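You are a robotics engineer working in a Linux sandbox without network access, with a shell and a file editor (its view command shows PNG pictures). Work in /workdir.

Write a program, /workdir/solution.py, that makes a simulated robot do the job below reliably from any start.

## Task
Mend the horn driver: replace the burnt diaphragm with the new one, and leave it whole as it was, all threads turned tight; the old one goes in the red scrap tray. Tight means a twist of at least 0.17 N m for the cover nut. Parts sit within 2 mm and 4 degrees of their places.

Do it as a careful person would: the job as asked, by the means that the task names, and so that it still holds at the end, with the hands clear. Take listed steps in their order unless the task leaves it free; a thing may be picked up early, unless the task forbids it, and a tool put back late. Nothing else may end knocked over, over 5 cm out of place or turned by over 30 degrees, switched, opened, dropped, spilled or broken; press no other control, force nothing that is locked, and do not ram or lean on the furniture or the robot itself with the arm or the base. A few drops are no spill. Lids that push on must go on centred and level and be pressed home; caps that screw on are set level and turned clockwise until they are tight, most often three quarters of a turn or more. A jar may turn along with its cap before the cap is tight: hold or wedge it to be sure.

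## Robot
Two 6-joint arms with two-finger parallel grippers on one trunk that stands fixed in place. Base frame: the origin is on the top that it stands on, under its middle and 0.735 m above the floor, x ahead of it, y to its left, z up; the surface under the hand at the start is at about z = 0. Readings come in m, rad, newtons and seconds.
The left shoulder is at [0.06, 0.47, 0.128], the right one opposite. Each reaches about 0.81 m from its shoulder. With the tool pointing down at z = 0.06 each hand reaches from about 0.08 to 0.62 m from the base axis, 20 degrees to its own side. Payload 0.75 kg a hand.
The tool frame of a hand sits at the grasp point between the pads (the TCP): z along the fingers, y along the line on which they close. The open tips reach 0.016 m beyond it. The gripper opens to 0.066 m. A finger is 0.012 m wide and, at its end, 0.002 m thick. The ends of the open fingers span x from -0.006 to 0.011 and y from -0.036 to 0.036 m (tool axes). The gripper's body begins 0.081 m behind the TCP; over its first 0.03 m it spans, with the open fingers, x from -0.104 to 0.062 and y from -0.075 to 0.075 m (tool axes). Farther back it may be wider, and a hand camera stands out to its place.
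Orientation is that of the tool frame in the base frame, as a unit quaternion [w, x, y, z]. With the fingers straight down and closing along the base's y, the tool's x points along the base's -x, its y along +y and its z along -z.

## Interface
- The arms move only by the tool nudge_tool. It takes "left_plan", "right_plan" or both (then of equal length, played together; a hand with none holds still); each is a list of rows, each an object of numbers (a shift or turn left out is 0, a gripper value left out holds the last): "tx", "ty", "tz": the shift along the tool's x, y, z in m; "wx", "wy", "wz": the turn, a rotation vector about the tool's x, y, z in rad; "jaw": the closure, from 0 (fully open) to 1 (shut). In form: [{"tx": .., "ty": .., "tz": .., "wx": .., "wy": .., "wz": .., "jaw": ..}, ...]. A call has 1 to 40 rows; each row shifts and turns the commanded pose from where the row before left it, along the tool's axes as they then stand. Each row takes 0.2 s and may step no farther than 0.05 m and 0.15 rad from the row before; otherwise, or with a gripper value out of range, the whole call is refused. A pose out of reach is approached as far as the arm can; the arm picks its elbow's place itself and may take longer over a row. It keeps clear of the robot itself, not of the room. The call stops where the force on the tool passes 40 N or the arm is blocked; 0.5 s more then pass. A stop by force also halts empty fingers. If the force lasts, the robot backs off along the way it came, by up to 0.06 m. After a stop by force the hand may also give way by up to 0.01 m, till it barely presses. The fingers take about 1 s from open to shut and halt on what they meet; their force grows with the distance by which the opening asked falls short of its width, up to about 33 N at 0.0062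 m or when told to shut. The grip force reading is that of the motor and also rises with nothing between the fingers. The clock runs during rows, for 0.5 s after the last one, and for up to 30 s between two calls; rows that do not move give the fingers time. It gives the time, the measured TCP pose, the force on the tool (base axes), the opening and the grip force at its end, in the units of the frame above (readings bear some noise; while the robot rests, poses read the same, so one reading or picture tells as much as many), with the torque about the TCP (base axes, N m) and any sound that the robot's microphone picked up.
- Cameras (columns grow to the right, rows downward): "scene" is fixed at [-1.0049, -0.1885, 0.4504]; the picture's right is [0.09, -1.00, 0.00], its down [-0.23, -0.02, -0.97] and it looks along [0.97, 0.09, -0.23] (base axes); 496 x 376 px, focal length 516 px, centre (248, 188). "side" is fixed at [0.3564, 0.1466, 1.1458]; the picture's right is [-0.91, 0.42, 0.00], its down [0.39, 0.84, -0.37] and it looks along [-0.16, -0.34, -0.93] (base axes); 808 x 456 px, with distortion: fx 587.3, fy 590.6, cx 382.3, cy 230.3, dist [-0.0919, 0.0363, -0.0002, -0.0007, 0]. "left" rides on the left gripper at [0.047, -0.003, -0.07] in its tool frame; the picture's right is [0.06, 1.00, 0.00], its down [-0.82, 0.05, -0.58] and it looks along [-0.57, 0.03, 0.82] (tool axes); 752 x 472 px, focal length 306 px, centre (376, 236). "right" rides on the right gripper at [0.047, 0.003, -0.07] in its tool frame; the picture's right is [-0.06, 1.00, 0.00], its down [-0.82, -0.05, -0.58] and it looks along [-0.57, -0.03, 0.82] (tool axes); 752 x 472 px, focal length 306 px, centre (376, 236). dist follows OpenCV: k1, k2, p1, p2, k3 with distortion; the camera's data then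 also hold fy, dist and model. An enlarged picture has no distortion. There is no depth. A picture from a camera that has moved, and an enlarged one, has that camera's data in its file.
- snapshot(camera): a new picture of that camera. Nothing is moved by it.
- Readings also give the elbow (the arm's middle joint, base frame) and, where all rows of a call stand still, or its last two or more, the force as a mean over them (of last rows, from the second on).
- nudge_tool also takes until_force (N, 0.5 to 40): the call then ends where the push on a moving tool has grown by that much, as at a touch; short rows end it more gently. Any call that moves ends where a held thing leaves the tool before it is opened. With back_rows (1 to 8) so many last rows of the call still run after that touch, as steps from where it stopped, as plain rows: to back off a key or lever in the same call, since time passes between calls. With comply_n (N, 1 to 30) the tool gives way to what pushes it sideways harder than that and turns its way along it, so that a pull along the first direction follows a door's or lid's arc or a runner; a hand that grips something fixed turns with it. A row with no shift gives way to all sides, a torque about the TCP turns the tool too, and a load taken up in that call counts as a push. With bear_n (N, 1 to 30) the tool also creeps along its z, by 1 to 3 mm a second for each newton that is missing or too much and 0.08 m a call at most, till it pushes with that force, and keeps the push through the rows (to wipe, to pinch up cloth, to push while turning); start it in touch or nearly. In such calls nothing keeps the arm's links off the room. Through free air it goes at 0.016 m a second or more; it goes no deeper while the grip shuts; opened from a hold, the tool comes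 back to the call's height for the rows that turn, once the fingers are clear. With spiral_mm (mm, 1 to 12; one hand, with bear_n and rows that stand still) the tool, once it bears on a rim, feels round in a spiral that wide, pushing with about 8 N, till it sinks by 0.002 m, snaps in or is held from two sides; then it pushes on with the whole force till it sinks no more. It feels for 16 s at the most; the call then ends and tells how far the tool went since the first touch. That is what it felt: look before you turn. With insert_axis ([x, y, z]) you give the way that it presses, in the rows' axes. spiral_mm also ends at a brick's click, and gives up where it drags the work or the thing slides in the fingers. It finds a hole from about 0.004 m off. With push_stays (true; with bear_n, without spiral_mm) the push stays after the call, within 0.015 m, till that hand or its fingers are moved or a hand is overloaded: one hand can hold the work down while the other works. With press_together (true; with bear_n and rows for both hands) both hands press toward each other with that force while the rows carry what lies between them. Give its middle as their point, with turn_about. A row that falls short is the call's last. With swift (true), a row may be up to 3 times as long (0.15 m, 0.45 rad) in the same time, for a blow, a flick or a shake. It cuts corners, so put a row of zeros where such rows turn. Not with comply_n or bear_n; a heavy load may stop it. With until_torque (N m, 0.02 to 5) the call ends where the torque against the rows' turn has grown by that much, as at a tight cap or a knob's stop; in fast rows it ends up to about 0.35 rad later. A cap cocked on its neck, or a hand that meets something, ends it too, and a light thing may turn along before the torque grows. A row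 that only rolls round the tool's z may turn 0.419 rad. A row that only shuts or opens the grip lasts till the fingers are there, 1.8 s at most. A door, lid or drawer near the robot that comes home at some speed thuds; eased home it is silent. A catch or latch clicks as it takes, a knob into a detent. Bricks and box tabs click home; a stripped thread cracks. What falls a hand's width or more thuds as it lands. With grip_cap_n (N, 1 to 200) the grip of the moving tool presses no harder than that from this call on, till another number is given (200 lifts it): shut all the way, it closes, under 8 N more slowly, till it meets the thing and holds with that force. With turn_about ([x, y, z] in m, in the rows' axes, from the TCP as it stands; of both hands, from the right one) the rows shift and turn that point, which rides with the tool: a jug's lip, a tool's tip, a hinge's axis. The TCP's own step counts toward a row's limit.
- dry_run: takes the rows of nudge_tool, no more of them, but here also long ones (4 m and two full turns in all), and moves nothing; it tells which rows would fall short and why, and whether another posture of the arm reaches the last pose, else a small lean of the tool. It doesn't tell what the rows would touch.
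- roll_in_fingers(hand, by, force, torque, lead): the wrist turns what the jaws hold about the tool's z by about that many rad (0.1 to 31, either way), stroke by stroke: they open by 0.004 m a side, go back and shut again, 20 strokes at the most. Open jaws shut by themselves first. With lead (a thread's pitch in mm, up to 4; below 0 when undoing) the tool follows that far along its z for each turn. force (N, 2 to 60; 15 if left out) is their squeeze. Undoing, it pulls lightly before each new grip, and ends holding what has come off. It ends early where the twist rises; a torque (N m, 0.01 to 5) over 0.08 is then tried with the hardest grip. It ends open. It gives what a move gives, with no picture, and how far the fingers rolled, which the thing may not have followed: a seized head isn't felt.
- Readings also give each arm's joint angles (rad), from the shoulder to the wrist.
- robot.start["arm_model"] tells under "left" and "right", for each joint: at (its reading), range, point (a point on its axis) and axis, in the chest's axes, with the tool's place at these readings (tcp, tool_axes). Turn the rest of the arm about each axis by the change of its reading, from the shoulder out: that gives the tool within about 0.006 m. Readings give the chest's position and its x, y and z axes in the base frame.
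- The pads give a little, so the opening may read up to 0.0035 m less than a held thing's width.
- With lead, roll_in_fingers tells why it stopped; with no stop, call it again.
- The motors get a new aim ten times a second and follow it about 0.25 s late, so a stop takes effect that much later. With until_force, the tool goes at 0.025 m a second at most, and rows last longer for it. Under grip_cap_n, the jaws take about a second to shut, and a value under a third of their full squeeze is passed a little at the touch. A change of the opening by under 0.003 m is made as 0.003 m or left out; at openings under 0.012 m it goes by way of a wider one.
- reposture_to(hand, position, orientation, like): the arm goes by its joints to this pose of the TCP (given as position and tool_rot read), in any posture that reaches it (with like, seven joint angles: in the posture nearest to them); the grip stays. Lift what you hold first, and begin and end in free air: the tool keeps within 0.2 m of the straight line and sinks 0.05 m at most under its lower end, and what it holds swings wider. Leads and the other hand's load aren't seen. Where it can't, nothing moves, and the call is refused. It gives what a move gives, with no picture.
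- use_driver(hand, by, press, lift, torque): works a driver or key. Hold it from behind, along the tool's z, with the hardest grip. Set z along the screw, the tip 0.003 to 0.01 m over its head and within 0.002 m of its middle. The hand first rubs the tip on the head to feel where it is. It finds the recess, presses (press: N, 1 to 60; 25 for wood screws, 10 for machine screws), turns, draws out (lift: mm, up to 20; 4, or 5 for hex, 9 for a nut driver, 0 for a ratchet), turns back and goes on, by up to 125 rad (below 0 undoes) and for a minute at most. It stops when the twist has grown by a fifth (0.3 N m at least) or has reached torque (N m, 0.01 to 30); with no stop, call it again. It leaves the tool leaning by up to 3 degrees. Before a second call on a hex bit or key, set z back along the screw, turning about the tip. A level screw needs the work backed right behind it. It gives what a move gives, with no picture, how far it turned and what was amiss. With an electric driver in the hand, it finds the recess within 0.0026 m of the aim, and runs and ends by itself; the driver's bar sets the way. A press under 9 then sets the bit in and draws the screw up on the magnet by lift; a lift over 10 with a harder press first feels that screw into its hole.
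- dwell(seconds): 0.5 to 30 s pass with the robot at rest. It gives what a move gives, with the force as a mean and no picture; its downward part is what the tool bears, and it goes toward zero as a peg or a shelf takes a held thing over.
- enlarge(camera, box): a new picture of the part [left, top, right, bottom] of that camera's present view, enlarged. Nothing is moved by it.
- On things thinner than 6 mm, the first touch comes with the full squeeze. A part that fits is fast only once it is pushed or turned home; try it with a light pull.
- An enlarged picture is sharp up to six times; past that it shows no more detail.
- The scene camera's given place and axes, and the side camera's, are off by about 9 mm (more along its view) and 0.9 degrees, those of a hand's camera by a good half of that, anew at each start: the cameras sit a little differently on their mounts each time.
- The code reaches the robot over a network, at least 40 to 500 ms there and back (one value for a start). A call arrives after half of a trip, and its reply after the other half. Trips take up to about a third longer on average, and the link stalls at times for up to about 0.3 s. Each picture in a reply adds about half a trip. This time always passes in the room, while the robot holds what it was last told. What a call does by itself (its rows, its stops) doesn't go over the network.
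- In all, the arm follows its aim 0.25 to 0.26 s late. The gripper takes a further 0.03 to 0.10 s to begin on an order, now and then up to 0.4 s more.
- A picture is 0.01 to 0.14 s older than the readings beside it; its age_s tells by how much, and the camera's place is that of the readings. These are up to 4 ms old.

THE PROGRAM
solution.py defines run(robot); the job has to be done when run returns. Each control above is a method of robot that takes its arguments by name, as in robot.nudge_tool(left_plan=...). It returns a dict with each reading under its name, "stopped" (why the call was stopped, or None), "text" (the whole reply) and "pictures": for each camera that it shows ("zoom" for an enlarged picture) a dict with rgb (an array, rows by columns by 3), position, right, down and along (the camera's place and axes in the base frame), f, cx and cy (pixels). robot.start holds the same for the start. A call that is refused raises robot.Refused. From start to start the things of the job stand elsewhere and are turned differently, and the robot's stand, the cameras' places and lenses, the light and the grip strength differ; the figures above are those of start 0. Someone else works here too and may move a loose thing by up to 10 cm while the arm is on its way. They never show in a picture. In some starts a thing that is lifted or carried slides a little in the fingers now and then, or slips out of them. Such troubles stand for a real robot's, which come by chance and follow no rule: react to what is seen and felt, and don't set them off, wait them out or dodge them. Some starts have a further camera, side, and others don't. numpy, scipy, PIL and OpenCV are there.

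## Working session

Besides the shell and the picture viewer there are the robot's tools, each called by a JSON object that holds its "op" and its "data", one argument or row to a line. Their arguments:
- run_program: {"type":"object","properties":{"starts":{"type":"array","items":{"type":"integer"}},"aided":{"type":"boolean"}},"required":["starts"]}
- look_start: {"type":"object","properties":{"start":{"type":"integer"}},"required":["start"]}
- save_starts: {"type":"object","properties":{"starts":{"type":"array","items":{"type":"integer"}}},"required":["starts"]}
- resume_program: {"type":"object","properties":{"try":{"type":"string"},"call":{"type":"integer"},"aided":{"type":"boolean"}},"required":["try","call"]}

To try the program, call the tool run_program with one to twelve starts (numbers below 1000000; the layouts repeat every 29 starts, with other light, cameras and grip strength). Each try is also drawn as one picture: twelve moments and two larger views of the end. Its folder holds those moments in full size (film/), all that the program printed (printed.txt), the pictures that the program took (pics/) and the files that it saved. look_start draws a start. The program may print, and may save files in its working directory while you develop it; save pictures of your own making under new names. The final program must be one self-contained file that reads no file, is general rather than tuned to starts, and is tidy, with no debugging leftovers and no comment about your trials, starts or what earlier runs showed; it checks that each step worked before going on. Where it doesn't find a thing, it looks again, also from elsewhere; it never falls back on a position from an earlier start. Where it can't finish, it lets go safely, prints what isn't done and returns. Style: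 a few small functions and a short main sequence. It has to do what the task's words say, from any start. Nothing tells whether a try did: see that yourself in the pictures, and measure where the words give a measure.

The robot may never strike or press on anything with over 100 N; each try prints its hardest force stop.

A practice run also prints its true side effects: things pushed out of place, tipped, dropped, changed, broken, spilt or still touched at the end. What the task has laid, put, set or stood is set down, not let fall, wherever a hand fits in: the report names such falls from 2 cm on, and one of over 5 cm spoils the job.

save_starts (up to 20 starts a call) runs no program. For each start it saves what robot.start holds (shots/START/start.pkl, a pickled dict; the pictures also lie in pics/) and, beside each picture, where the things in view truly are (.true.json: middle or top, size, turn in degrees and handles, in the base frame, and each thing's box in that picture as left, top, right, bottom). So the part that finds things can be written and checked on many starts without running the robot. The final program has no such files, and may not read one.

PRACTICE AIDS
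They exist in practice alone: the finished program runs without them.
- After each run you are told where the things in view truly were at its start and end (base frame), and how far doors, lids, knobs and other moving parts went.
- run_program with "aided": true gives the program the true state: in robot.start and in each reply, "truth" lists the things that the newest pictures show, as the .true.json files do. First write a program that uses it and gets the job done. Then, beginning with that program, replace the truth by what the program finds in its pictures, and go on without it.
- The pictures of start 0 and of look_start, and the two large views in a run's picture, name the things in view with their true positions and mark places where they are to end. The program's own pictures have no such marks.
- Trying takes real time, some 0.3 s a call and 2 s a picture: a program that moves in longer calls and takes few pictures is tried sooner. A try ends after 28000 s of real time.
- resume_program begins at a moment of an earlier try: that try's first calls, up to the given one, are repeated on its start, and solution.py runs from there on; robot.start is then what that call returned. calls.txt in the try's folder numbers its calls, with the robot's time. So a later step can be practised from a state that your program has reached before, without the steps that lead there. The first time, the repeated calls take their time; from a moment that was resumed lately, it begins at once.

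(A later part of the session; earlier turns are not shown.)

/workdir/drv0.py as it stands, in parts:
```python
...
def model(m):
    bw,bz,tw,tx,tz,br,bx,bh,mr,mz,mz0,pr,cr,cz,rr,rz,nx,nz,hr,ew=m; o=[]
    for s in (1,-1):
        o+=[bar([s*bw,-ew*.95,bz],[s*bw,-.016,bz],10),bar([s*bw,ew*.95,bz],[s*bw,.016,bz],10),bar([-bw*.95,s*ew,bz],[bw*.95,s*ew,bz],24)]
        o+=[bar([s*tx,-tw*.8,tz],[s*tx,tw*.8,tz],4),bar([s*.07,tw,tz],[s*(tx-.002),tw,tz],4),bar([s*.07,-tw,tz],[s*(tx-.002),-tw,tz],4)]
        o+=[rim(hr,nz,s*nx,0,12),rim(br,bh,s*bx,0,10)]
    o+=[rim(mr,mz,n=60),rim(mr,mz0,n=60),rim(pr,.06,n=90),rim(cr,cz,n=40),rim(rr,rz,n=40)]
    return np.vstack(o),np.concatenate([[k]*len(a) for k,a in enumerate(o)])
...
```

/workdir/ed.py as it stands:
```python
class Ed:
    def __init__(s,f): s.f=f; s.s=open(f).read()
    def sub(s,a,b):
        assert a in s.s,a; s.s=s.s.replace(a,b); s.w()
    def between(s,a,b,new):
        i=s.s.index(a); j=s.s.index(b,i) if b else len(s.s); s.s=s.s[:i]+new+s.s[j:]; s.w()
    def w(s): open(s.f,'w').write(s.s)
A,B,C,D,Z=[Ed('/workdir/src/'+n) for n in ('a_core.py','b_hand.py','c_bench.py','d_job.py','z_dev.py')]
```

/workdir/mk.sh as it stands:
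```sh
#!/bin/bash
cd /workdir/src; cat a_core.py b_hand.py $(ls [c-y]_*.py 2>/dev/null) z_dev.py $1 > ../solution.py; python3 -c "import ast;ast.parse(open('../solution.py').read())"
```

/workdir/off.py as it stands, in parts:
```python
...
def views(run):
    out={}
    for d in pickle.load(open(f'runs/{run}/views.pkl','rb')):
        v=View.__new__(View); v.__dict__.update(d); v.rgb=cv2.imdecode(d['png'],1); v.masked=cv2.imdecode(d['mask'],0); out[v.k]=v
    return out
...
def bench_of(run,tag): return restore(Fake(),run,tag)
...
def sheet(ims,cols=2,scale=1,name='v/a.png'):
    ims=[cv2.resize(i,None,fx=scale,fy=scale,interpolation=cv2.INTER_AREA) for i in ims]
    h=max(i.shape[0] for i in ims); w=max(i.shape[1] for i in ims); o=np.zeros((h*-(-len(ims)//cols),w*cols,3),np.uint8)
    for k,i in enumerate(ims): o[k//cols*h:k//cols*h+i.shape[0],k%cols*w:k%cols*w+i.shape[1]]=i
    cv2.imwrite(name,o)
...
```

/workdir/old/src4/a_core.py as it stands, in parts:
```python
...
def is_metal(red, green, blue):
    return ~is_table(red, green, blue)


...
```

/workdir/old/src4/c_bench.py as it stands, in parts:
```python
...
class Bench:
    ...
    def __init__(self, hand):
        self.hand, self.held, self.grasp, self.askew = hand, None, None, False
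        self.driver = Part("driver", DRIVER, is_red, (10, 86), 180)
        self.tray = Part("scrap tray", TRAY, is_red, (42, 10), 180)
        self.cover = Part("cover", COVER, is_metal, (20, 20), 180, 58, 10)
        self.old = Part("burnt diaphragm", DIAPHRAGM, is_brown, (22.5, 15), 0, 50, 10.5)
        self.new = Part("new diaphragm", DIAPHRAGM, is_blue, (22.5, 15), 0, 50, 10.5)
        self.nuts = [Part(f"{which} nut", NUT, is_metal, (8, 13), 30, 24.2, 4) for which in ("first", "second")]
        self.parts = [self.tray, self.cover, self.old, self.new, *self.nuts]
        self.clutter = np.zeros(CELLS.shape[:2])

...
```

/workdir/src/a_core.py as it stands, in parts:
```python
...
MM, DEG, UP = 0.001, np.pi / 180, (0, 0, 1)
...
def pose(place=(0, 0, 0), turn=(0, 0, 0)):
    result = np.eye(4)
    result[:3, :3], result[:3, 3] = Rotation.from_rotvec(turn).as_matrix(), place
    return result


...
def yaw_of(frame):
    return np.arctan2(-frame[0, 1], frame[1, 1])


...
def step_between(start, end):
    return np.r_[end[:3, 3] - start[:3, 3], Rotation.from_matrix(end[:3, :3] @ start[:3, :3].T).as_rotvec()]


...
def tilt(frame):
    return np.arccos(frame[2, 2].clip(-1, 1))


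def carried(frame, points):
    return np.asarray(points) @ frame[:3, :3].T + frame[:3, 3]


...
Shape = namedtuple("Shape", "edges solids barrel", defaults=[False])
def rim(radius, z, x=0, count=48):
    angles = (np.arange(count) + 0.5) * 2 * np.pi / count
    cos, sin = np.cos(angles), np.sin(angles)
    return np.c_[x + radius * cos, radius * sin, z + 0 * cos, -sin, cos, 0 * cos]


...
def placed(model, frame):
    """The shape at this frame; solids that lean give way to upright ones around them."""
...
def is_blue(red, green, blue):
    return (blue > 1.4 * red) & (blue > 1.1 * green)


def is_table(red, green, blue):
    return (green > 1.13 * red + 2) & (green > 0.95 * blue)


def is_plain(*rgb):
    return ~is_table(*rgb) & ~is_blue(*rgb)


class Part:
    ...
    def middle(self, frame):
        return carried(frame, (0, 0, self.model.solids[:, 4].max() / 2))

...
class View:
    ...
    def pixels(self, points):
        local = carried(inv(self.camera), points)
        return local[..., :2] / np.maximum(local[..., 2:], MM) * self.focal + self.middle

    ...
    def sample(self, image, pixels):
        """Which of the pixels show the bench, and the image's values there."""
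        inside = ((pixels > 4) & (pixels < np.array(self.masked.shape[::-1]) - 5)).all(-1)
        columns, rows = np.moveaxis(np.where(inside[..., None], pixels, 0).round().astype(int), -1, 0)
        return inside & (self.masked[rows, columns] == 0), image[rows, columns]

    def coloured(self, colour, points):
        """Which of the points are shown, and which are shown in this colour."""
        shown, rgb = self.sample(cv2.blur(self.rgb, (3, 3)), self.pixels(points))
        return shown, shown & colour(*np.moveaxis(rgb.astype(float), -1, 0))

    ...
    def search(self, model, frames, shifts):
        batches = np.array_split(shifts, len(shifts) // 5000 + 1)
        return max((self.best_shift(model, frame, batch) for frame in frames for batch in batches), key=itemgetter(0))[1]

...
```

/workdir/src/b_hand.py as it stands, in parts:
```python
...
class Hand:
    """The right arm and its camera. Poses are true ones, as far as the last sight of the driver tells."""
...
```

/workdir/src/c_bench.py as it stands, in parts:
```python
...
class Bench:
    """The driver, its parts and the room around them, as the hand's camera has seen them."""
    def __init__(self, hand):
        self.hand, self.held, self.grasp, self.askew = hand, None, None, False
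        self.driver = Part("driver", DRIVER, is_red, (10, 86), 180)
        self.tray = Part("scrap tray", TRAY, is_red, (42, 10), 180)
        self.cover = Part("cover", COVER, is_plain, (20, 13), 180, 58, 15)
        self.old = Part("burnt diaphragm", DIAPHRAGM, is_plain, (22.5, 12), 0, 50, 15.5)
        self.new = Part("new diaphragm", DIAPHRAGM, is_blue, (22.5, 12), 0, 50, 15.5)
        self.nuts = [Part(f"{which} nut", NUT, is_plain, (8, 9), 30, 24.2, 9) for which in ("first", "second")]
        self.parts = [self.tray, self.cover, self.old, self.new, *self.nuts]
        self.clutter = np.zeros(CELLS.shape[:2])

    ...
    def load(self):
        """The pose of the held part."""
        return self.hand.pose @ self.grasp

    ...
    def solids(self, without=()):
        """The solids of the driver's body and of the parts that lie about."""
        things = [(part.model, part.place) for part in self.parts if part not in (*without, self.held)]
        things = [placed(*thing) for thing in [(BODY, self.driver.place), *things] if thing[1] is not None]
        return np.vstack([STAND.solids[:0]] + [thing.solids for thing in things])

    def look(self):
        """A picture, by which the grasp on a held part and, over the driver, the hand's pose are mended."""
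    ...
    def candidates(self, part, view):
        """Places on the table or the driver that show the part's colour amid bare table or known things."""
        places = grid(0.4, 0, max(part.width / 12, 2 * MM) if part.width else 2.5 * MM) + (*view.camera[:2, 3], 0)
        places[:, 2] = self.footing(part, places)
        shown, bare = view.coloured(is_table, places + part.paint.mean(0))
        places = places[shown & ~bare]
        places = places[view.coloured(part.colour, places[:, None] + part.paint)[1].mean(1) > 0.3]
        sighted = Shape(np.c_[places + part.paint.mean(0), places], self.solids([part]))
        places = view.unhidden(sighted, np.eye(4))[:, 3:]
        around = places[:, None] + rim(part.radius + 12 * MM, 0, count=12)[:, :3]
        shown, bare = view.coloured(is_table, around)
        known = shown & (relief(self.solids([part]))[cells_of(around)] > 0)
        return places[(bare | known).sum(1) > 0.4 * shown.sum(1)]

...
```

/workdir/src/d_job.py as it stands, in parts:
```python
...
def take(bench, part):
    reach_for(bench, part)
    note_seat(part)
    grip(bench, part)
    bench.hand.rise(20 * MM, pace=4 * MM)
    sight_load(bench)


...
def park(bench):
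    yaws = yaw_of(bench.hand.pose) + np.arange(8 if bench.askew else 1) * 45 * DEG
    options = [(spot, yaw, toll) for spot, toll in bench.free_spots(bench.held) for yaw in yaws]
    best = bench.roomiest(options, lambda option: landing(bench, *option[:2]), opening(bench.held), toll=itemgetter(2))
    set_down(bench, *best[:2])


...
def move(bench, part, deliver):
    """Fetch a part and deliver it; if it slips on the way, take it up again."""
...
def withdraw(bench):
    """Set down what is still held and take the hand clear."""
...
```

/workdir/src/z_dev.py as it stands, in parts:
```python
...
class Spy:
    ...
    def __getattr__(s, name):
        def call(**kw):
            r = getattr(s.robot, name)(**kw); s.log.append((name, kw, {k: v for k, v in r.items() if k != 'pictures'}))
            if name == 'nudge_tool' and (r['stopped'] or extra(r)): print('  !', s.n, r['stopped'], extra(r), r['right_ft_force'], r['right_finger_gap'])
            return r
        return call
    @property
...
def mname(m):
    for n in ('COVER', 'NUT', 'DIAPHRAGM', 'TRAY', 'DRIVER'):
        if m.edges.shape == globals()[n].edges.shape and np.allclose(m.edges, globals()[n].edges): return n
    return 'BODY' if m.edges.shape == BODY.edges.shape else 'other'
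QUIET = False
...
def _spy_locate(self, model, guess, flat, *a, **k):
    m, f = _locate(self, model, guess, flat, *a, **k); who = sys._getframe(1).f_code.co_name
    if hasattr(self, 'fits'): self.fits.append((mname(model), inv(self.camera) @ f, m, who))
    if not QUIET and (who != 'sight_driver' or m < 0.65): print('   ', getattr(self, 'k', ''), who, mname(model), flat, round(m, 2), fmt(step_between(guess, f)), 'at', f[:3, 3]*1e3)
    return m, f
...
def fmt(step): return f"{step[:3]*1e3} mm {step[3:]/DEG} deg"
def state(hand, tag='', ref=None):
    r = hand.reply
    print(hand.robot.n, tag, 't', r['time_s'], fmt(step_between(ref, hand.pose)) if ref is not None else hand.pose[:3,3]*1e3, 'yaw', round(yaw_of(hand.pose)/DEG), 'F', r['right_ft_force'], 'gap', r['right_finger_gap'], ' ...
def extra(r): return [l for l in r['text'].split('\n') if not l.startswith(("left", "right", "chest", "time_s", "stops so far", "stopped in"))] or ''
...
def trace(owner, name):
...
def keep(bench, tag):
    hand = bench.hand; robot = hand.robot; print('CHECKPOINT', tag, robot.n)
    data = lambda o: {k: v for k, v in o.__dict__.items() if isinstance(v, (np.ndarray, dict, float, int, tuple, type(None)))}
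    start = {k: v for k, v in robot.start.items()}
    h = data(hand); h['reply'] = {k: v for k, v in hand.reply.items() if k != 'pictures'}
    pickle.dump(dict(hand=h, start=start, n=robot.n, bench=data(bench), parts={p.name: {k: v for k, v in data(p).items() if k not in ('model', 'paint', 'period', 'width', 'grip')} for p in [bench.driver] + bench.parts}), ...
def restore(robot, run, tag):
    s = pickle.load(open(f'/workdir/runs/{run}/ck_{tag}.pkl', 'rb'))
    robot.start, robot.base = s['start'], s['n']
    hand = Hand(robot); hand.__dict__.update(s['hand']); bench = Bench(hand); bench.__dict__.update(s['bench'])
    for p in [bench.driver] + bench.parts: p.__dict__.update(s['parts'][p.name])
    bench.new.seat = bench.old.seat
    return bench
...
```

View /workdir/v/a.png

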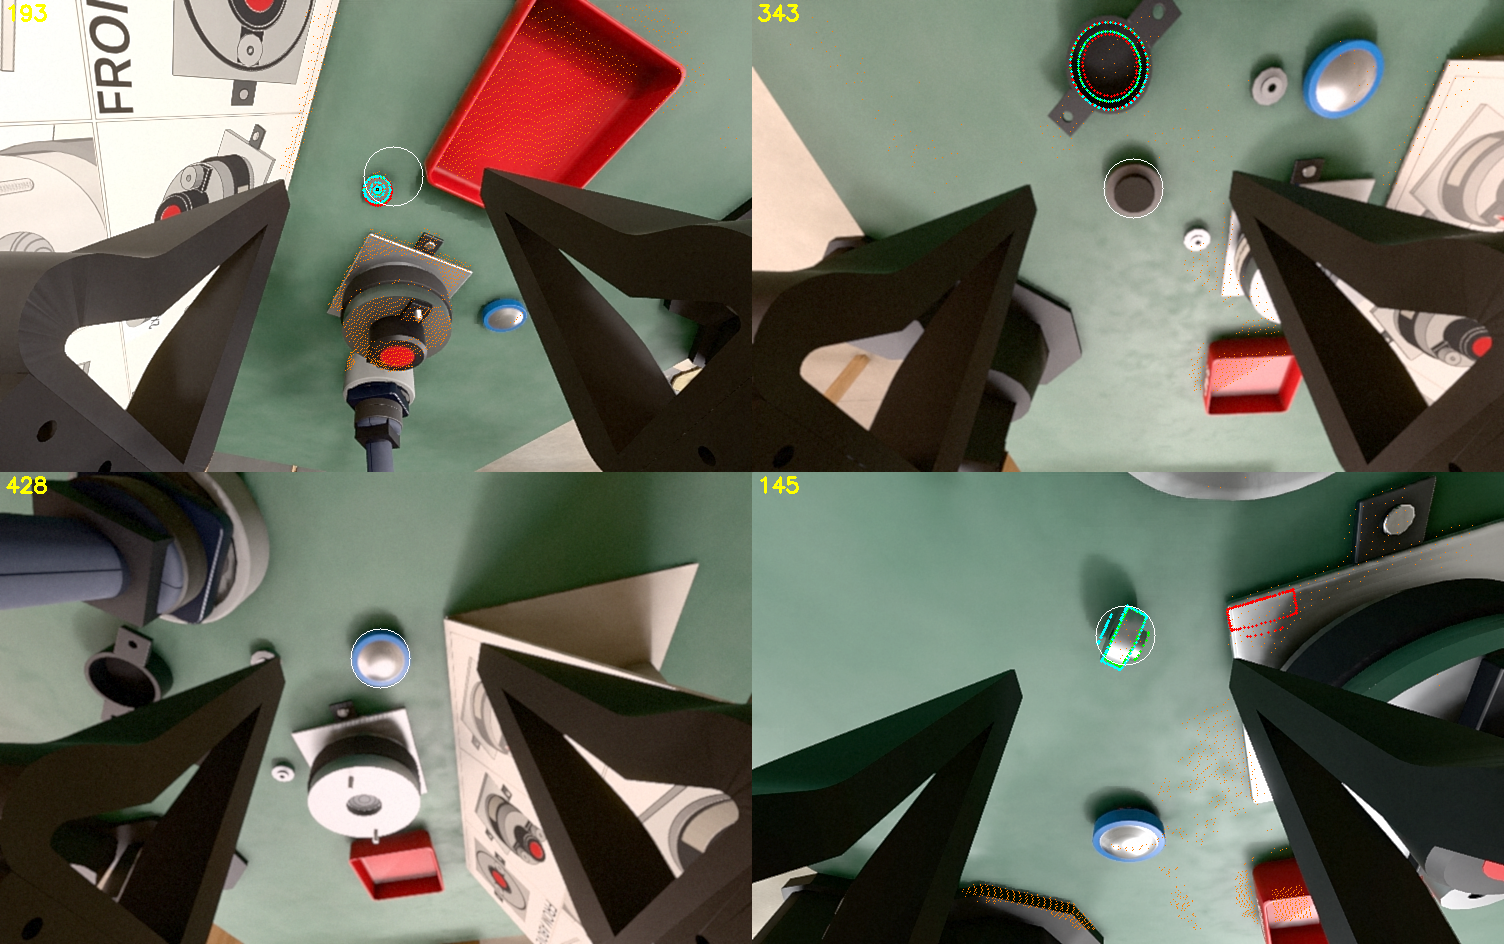

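```bash
cd /workdir && export OMP_NUM_THREADS=1 && cat > /tmp/a.py <<'E'
exec(open('off.py').read()); QUIET=True
data=pickle.load(open('/tmp/dropdata.pkl','rb'))
d=[d for d in data if d['run']=='022_start11' and 428 in d['ks']][0]; V=views(d['run']); v=V[428]; tr=np.array(d['t'][0])
print(v.sample(cv2.blur(v.rgb,(3,3)),v.pixels(rim(22.5,4,count=12)[:,:3]*MM+tr))[1].tolist())
d=[d for d in data if d['run']=='022_start11' and 343 in d['ks']][0]; b=bench_of(d['run'],d['n']); print([(p.name,(p.place[:3,3]*1e3).round()) for p in b.parts])
# colour statistics of the blue ring over all runs
R=[]
for run in sorted(glob.glob('runs/02[12]_*')):
    V=views(run[5:]); r=[]
    for v in V.values():
        for n,f,m,w in v.fits:
            if n=='DIAPHRAGM' and m>0.75:
                s,c=v.sample(cv2.blur(v.rgb,(3,3)),v.pixels(carried(v.camera@f,rim(22.5,12,count=12)[:,:3]*MM))); c=c[s].astype(float)+1
                if len(c)>5: r.append((np.median(c[:,2]/c[:,0]),np.median(c[:,2]/c[:,1])))
    r=np.array(r)
    if len(r): print(run[5:],'b/r',np.sort(r[:,0]).round(2)[[0,len(r)//4,len(r)//2,-len(r)//4,-1]],'gap',np.sort(r[:,0][r[:,0]<1.15]).round(2)[-1:],np.sort(r[:,0][r[:,0]>1.15]).round(2)[:1],'b/g of blue',np.sort(r[:,1][r[:,0]>1.15]).round(2)[:1])
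E
python3 /tmp/a.py
```

```text
[[149, 167, 219], [119, 148, 207], [93, 131, 195], [72, 124, 193], [74, 125, 194], [78, 125, 196], [97, 134, 199], [112, 143, 206], [127, 152, 211], [139, 163, 220], [157, 175, 221], [165, 179, 223]]
[('scrap tray', array([ 367., -304.,    0.])), ('cover', array([ -65., -204.,    0.])), ('burnt diaphragm', array([  54., -200.,    0.])), ('new diaphragm', array([110., -50.,   0.])), ('first nut', array([ 75., -72.,   0.])), ('second nut', array([ 138., -200.,    0.]))]
021_start107 b/r [4.28 4.28 5.93 5.93 5.93] gap [] [4.28] b/g of blue [1.62]
021_start31 b/r [0.43 0.52 2.75 3.89 7.28] gap [0.52] [2.75] b/g of blue [1.57]
021_start41 b/r [ 0.27  0.35  3.14  5.18 12.27] gap [0.39] [3.14] b/g of blue [1.54]
021_start52 b/r [0.65 0.66 4.1  5.24 9.44] gap [0.66] [3.38] b/g of blue [1.56]
021_start63 b/r [0.58 0.66 4.16 4.71 4.88] gap [0.66] [3.34] b/g of blue [1.57]
021_start74 b/r [ 0.41  0.77  2.5   4.36 10.51] gap [0.77] [2.5] b/g of blue [1.51]
021_start85 b/r [0.47 0.53 2.68 5.14 8.65] gap [0.54] [2.68] b/g of blue [1.58]
021_start96 b/r [0.22 0.28 3.74 7.49 9.  ] gap [0.31] [3.22] b/g of blue [1.56]
022_start11 b/r [0.36 2.46 3.24 3.91 4.34] gap [0.41] [2.13] b/g of blue [1.49]
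022_start12 b/r [0.36 0.46 3.07 4.29 7.62] gap [0.47] [2.72] b/g of blue [1.57]
022_start13 b/r [0.4  0.46 0.49 2.9  5.97] gap [0.49] [2.59] b/g of blue [1.56]
022_start14 b/r [0.58 0.62 0.72 0.79 3.75] gap [0.8] [3.75] b/g of blue [1.63]
022_start15 b/r [0.54 0.62 0.63 4.15 5.51] gap [0.67] [4.1] b/g of blue [1.65]
022_start16 b/r [ 0.71  3.9   5.04  5.71 11.59] gap [0.71] [1.53] b/g of blue [1.25]
022_start17 b/r [0.12 0.17 0.25 0.28 4.44] gap [0.28] [3.34] b/g of blue [1.49]
022_start19 b/r [0.32 0.38 0.48 6.34 7.93] gap [0.48] [5.83] b/g of blue [1.7]
022_start20 b/r [ 3.12  4.41  5.27  9.16 11.88] gap [] [3.12] b/g of blue [1.59]
022_start21 b/r [3.06 3.18 3.8  4.17 8.62] gap [] [3.06] b/g of blue [1.59]
022_start8 b/r [ 0.91  0.93  0.95  4.54 11.69] gap [0.95] [3.12] b/g of blue [1.64]
022_start9 b/r [0.81 0.86 0.89 3.19 6.31] gap [0.89] [2.98] b/g of blue [1.62]
```

```bash
cd /workdir && export OMP_NUM_THREADS=1 && cat > /tmp/a.py <<'E'
exec(open('off.py').read()); QUIET=True
ims=[]
for run,k in (('022_start11',428),('022_start11',343),('022_start14',145),('022_start11',103)):
    v=views(run)[k]; rgb=cv2.blur(v.rgb,(3,3)).astype(float); m=is_table(*np.moveaxis(rgb,-1,0)); im=v.rgb[...,::-1].copy(); im[m]=im[m]*0.5+(0,0,120); ims.append(im)
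    print(rgb[150,380],rgb[100,330],rgb[50,100],rgb[300,400])
sheet(ims,2,0.8)
E
python3 /tmp/a.py
```

```text
[28. 44. 23.] [112. 131. 110.] [18. 14. 14.] [118. 110. 103.]
[35. 51. 30.] [66. 60. 59.] [119. 138. 116.] [156. 168. 152.]
[70. 82. 74.] [ 74. 103.  87.] [103. 137. 117.] [139. 163. 148.]
[104. 125. 105.] [117. 135. 115.] [147. 158. 143.] [248. 219. 203.]
```

View /workdir/v/a.png

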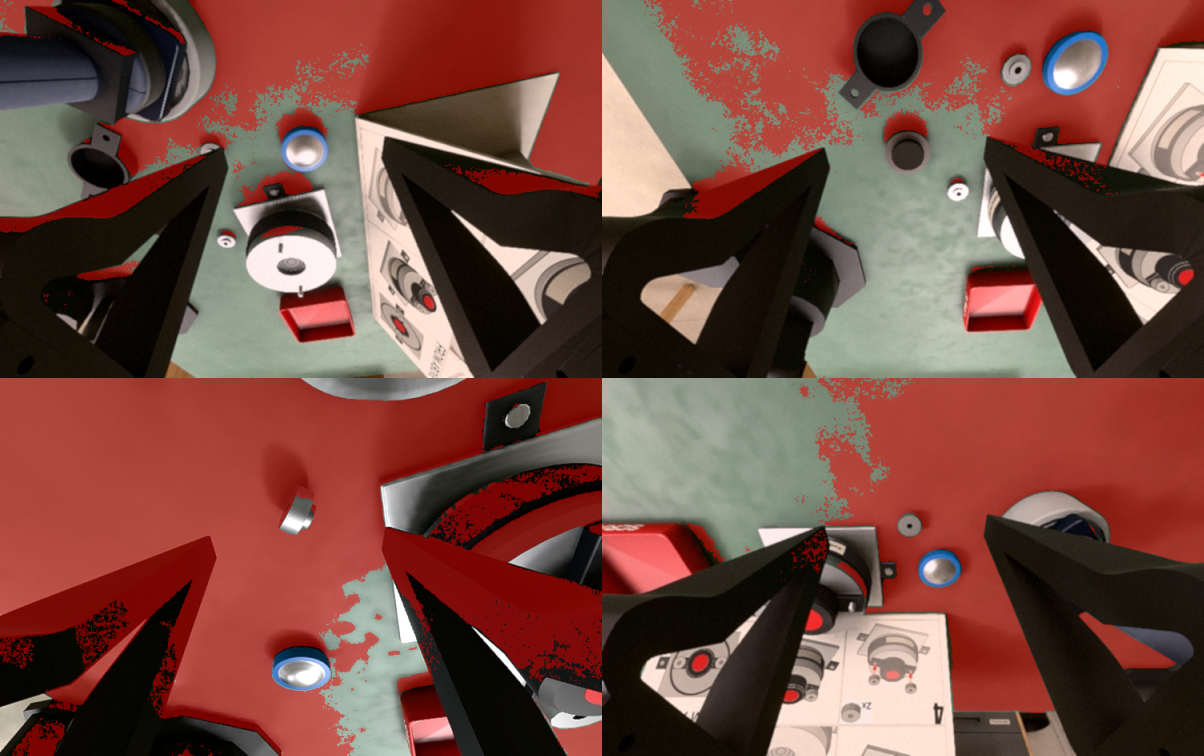

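```bash
cd /workdir && python3 - <<'E'
from ed import *
A.sub('''def is_plain(*rgb):
    return ~is_table(*rgb) & ~is_blue(*rgb)
''','''def is_metal(*rgb):
    return ~is_table(*rgb)


def is_burnt(*rgb):
    return ~is_table(*rgb) & ~is_blue(*rgb)
''')
C.sub('COVER, is_plain','COVER, is_metal'); C.sub('NUT, is_plain','NUT, is_metal'); C.sub('DIAPHRAGM, is_plain','DIAPHRAGM, is_burnt')
C.sub('''        shown, bare = view.coloured(is_table, places + part.paint.mean(0))
        places = places[shown & ~bare]
''','''        places = places[view.coloured(is_metal, places + part.paint.mean(0))[1]]
''')
Z.sub("('model', 'paint', 'period', 'width', 'grip')","('model', 'paint', 'period', 'width', 'waist', 'core')")
Z.sub("if not QUIET and (who != 'sight_driver' or m < 0.65)","if not QUIET and who != 'examine' and (who != 'sight_driver' or m < 0.65)")
Z.sub("    if hasattr(self, 'fits'): self.fits","    if hasattr(self, 'fits') and who != 'examine': self.fits")
Z.sub("def state(hand,","""_sightings = Bench.sightings
def _spy_sightings(self, part, view, depth):
    S = sorted(_sightings(self, part, view, depth), key=itemgetter(0), reverse=True)
    if not QUIET: print('    sightings', getattr(view, 'k', ''), part.name, [(round(float(m), 2), round(tilt(f) / DEG), (part.middle(f) * 1e3).round().astype(int).tolist()) for m, f in S[:4]])
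    if hasattr(view, 'fits'): view.fits += [(mname(part.model), inv(view.camera) @ f, m, 'sightings') for m, f in S[:2]]
    return S
Bench.sightings = _spy_sightings
def state(hand,""")
Z.sub("            r = getattr(s.robot, name)(**kw); s.log","            r = getattr(s.robot, name)(**kw)\n            if name == 'dry_run' and 'every row' not in r['text'] and not QUIET: print('    dry_run', r['text'][:150].replace('\\n', ' '))\n            s.log")
Z.sub("'yaw', round(yaw_of(hand.pose)/DEG),","'yaw', round(yaw_of(hand.pose)/DEG), 'lean', round(180 - tilt(hand.pose)/DEG),")
E
cat > src/t11.py <<'E'
RESUME = ('021_start31', 3)
def true_of(hand, part):
    name = {'cover': 'back cover', 'first nut': 'cover nut', 'second nut': 'cover nut'}.get(part.name, part.name)
    T = hand.robot.snapshot(camera='right').get('truth') or []
    return sorted([(t['centre'], t['yaw'], t['tilt'], t['foot_top_z']) for t in T if t['name'] == name], key=lambda t: norm(np.array(t[0])[:2] - part.place[:2, 3]))[:1]
def invert(part):
    top = part.model.solids[:, 4].max(); F = pose((0, 0, top), (0, np.pi, 0)); s = part.model.solids.copy(); s[:, 3:] = top - s[:, :2:-1]
    part.model = Shape(placed(part.model, F).edges, s, True); part.place = part.place @ F; part.paint = carried(F, part.paint); part.waist = top - part.waist; vars(part).pop('core', None)
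_press = Hand.press
def _spy_press(self, drag):
    a = self.pose; _press(self, drag); print('    press', drag * 1e3, fmt(step_between(a, self.pose)), self.reply['right_ft_force'], self.gap, self.reply['text'][:200].split('\n')[0]); self.look(); self.robot.snapshot(camera='scene')
Hand.press = _spy_press
def main(robot):
    for n in ('find', 'travel'): trace(Bench, n)
    for n in ('reach_for', 'grip', 'set_down', 'release', 'recover'): trace(globals(), n)
    bench = restore(robot, *RESUME); hand = bench.hand
    for part in (bench.new, bench.nuts[0], bench.cover):
        try:
            print('===== flip', part.name); invert(part)
            try:
                with suppress(Slipped): take(bench, part)
                park(bench)
            except Slipped as e: print(e)
            print('TRUTH', true_of(hand, part)); invert(part)
            print('===== right', part.name); search(bench, part); move(bench, part, lambda b: park(b)); print('TRUTH', true_of(hand, part))
        except Exception: traceback.print_exc(file=sys.stdout); withdraw(bench)
    print('ALL DONE')
E
./mk.sh t11.py
```

```text
(no output)
```

{"op": "resume_program", "data": {
  "try": "021_start31",
  "call": 168,
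  "aided": true
}}

```text
start 31: the program ran to its end; ended at 1691 s after 724 calls; force stops 0; side effects: none; picture: runs/023_start31/film.png
truly, at the start (base frame, m): new diaphragm middle [0.096, -0.213, 0.011], turned 26.0 degrees; back cover middle [0.145, -0.074, 0.073], turned -45.0 degrees; cover nut middle [0.114, -0.043, 0.072], turned -45.0 degrees; cover nut middle [0.176, -0.105, 0.072], turned -45.0 degrees; red scrap tray top [0.293, -0.237, 0.004], turned -45.0 degrees; red scrap tray middle [0.293, -0.237, 0.015], turned -45.0 degrees; leaflet middle [0.363, 0.055, 0.133], turned -49.0 degrees
truly, at the end (base frame, m): new diaphragm middle [0.107, -0.222, 0.011], turned 133.0 degrees; back cover middle [-0.228, -0.096, 0.013], turned 167.0 degrees; cover nut middle [-0.035, -0.092, 0.012], turned -123.0 degrees; cover nut middle [0.286, -0.099, 0.007], turned 1.0 degrees; burnt diaphragm middle [0.145, -0.074, 0.064], turned -45.0 degrees; red scrap tray top [0.293, -0.237, 0.004], turned -45.0 degrees; leaflet middle [0.363, 0.055, 0.133], turned -49.0 degrees
201 set_down RAISED Slipped('the new diaphragm did not stay as it was put') t 489.2 [ 105.59 -243.69   42.52] yaw 132 lean 44 F [-1.2, 0.3, -3.7] gap 
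the new diaphragm did not stay as it was put
the new diaphragm sits askew in the fingers
257 set_down RAISED Slipped('the new diaphragm did not stay as it was put') t 565.6 [ 105.48 -237.39   38.24] yaw 127 lean 46 F [0.9, 1.7, -3.9] gap 0
257 recover RAISED Slipped('the new diaphragm did not stay as it was put') t 565.6 [ 105.48 -237.39   38.24] yaw 127 lean 46 F [0.9, 1.7, -3.9] gap 0.
the new diaphragm did not stay as it was put
342 set_down RAISED Slipped('the first nut did not stay as it was put') t 656.9 [   0.21 -122.98   32.16] yaw 152 lean 45 F [1.1, 4.2, -3.7] gap 0.035
the first nut did not stay as it was put
===== right cover
ALL DONE
```

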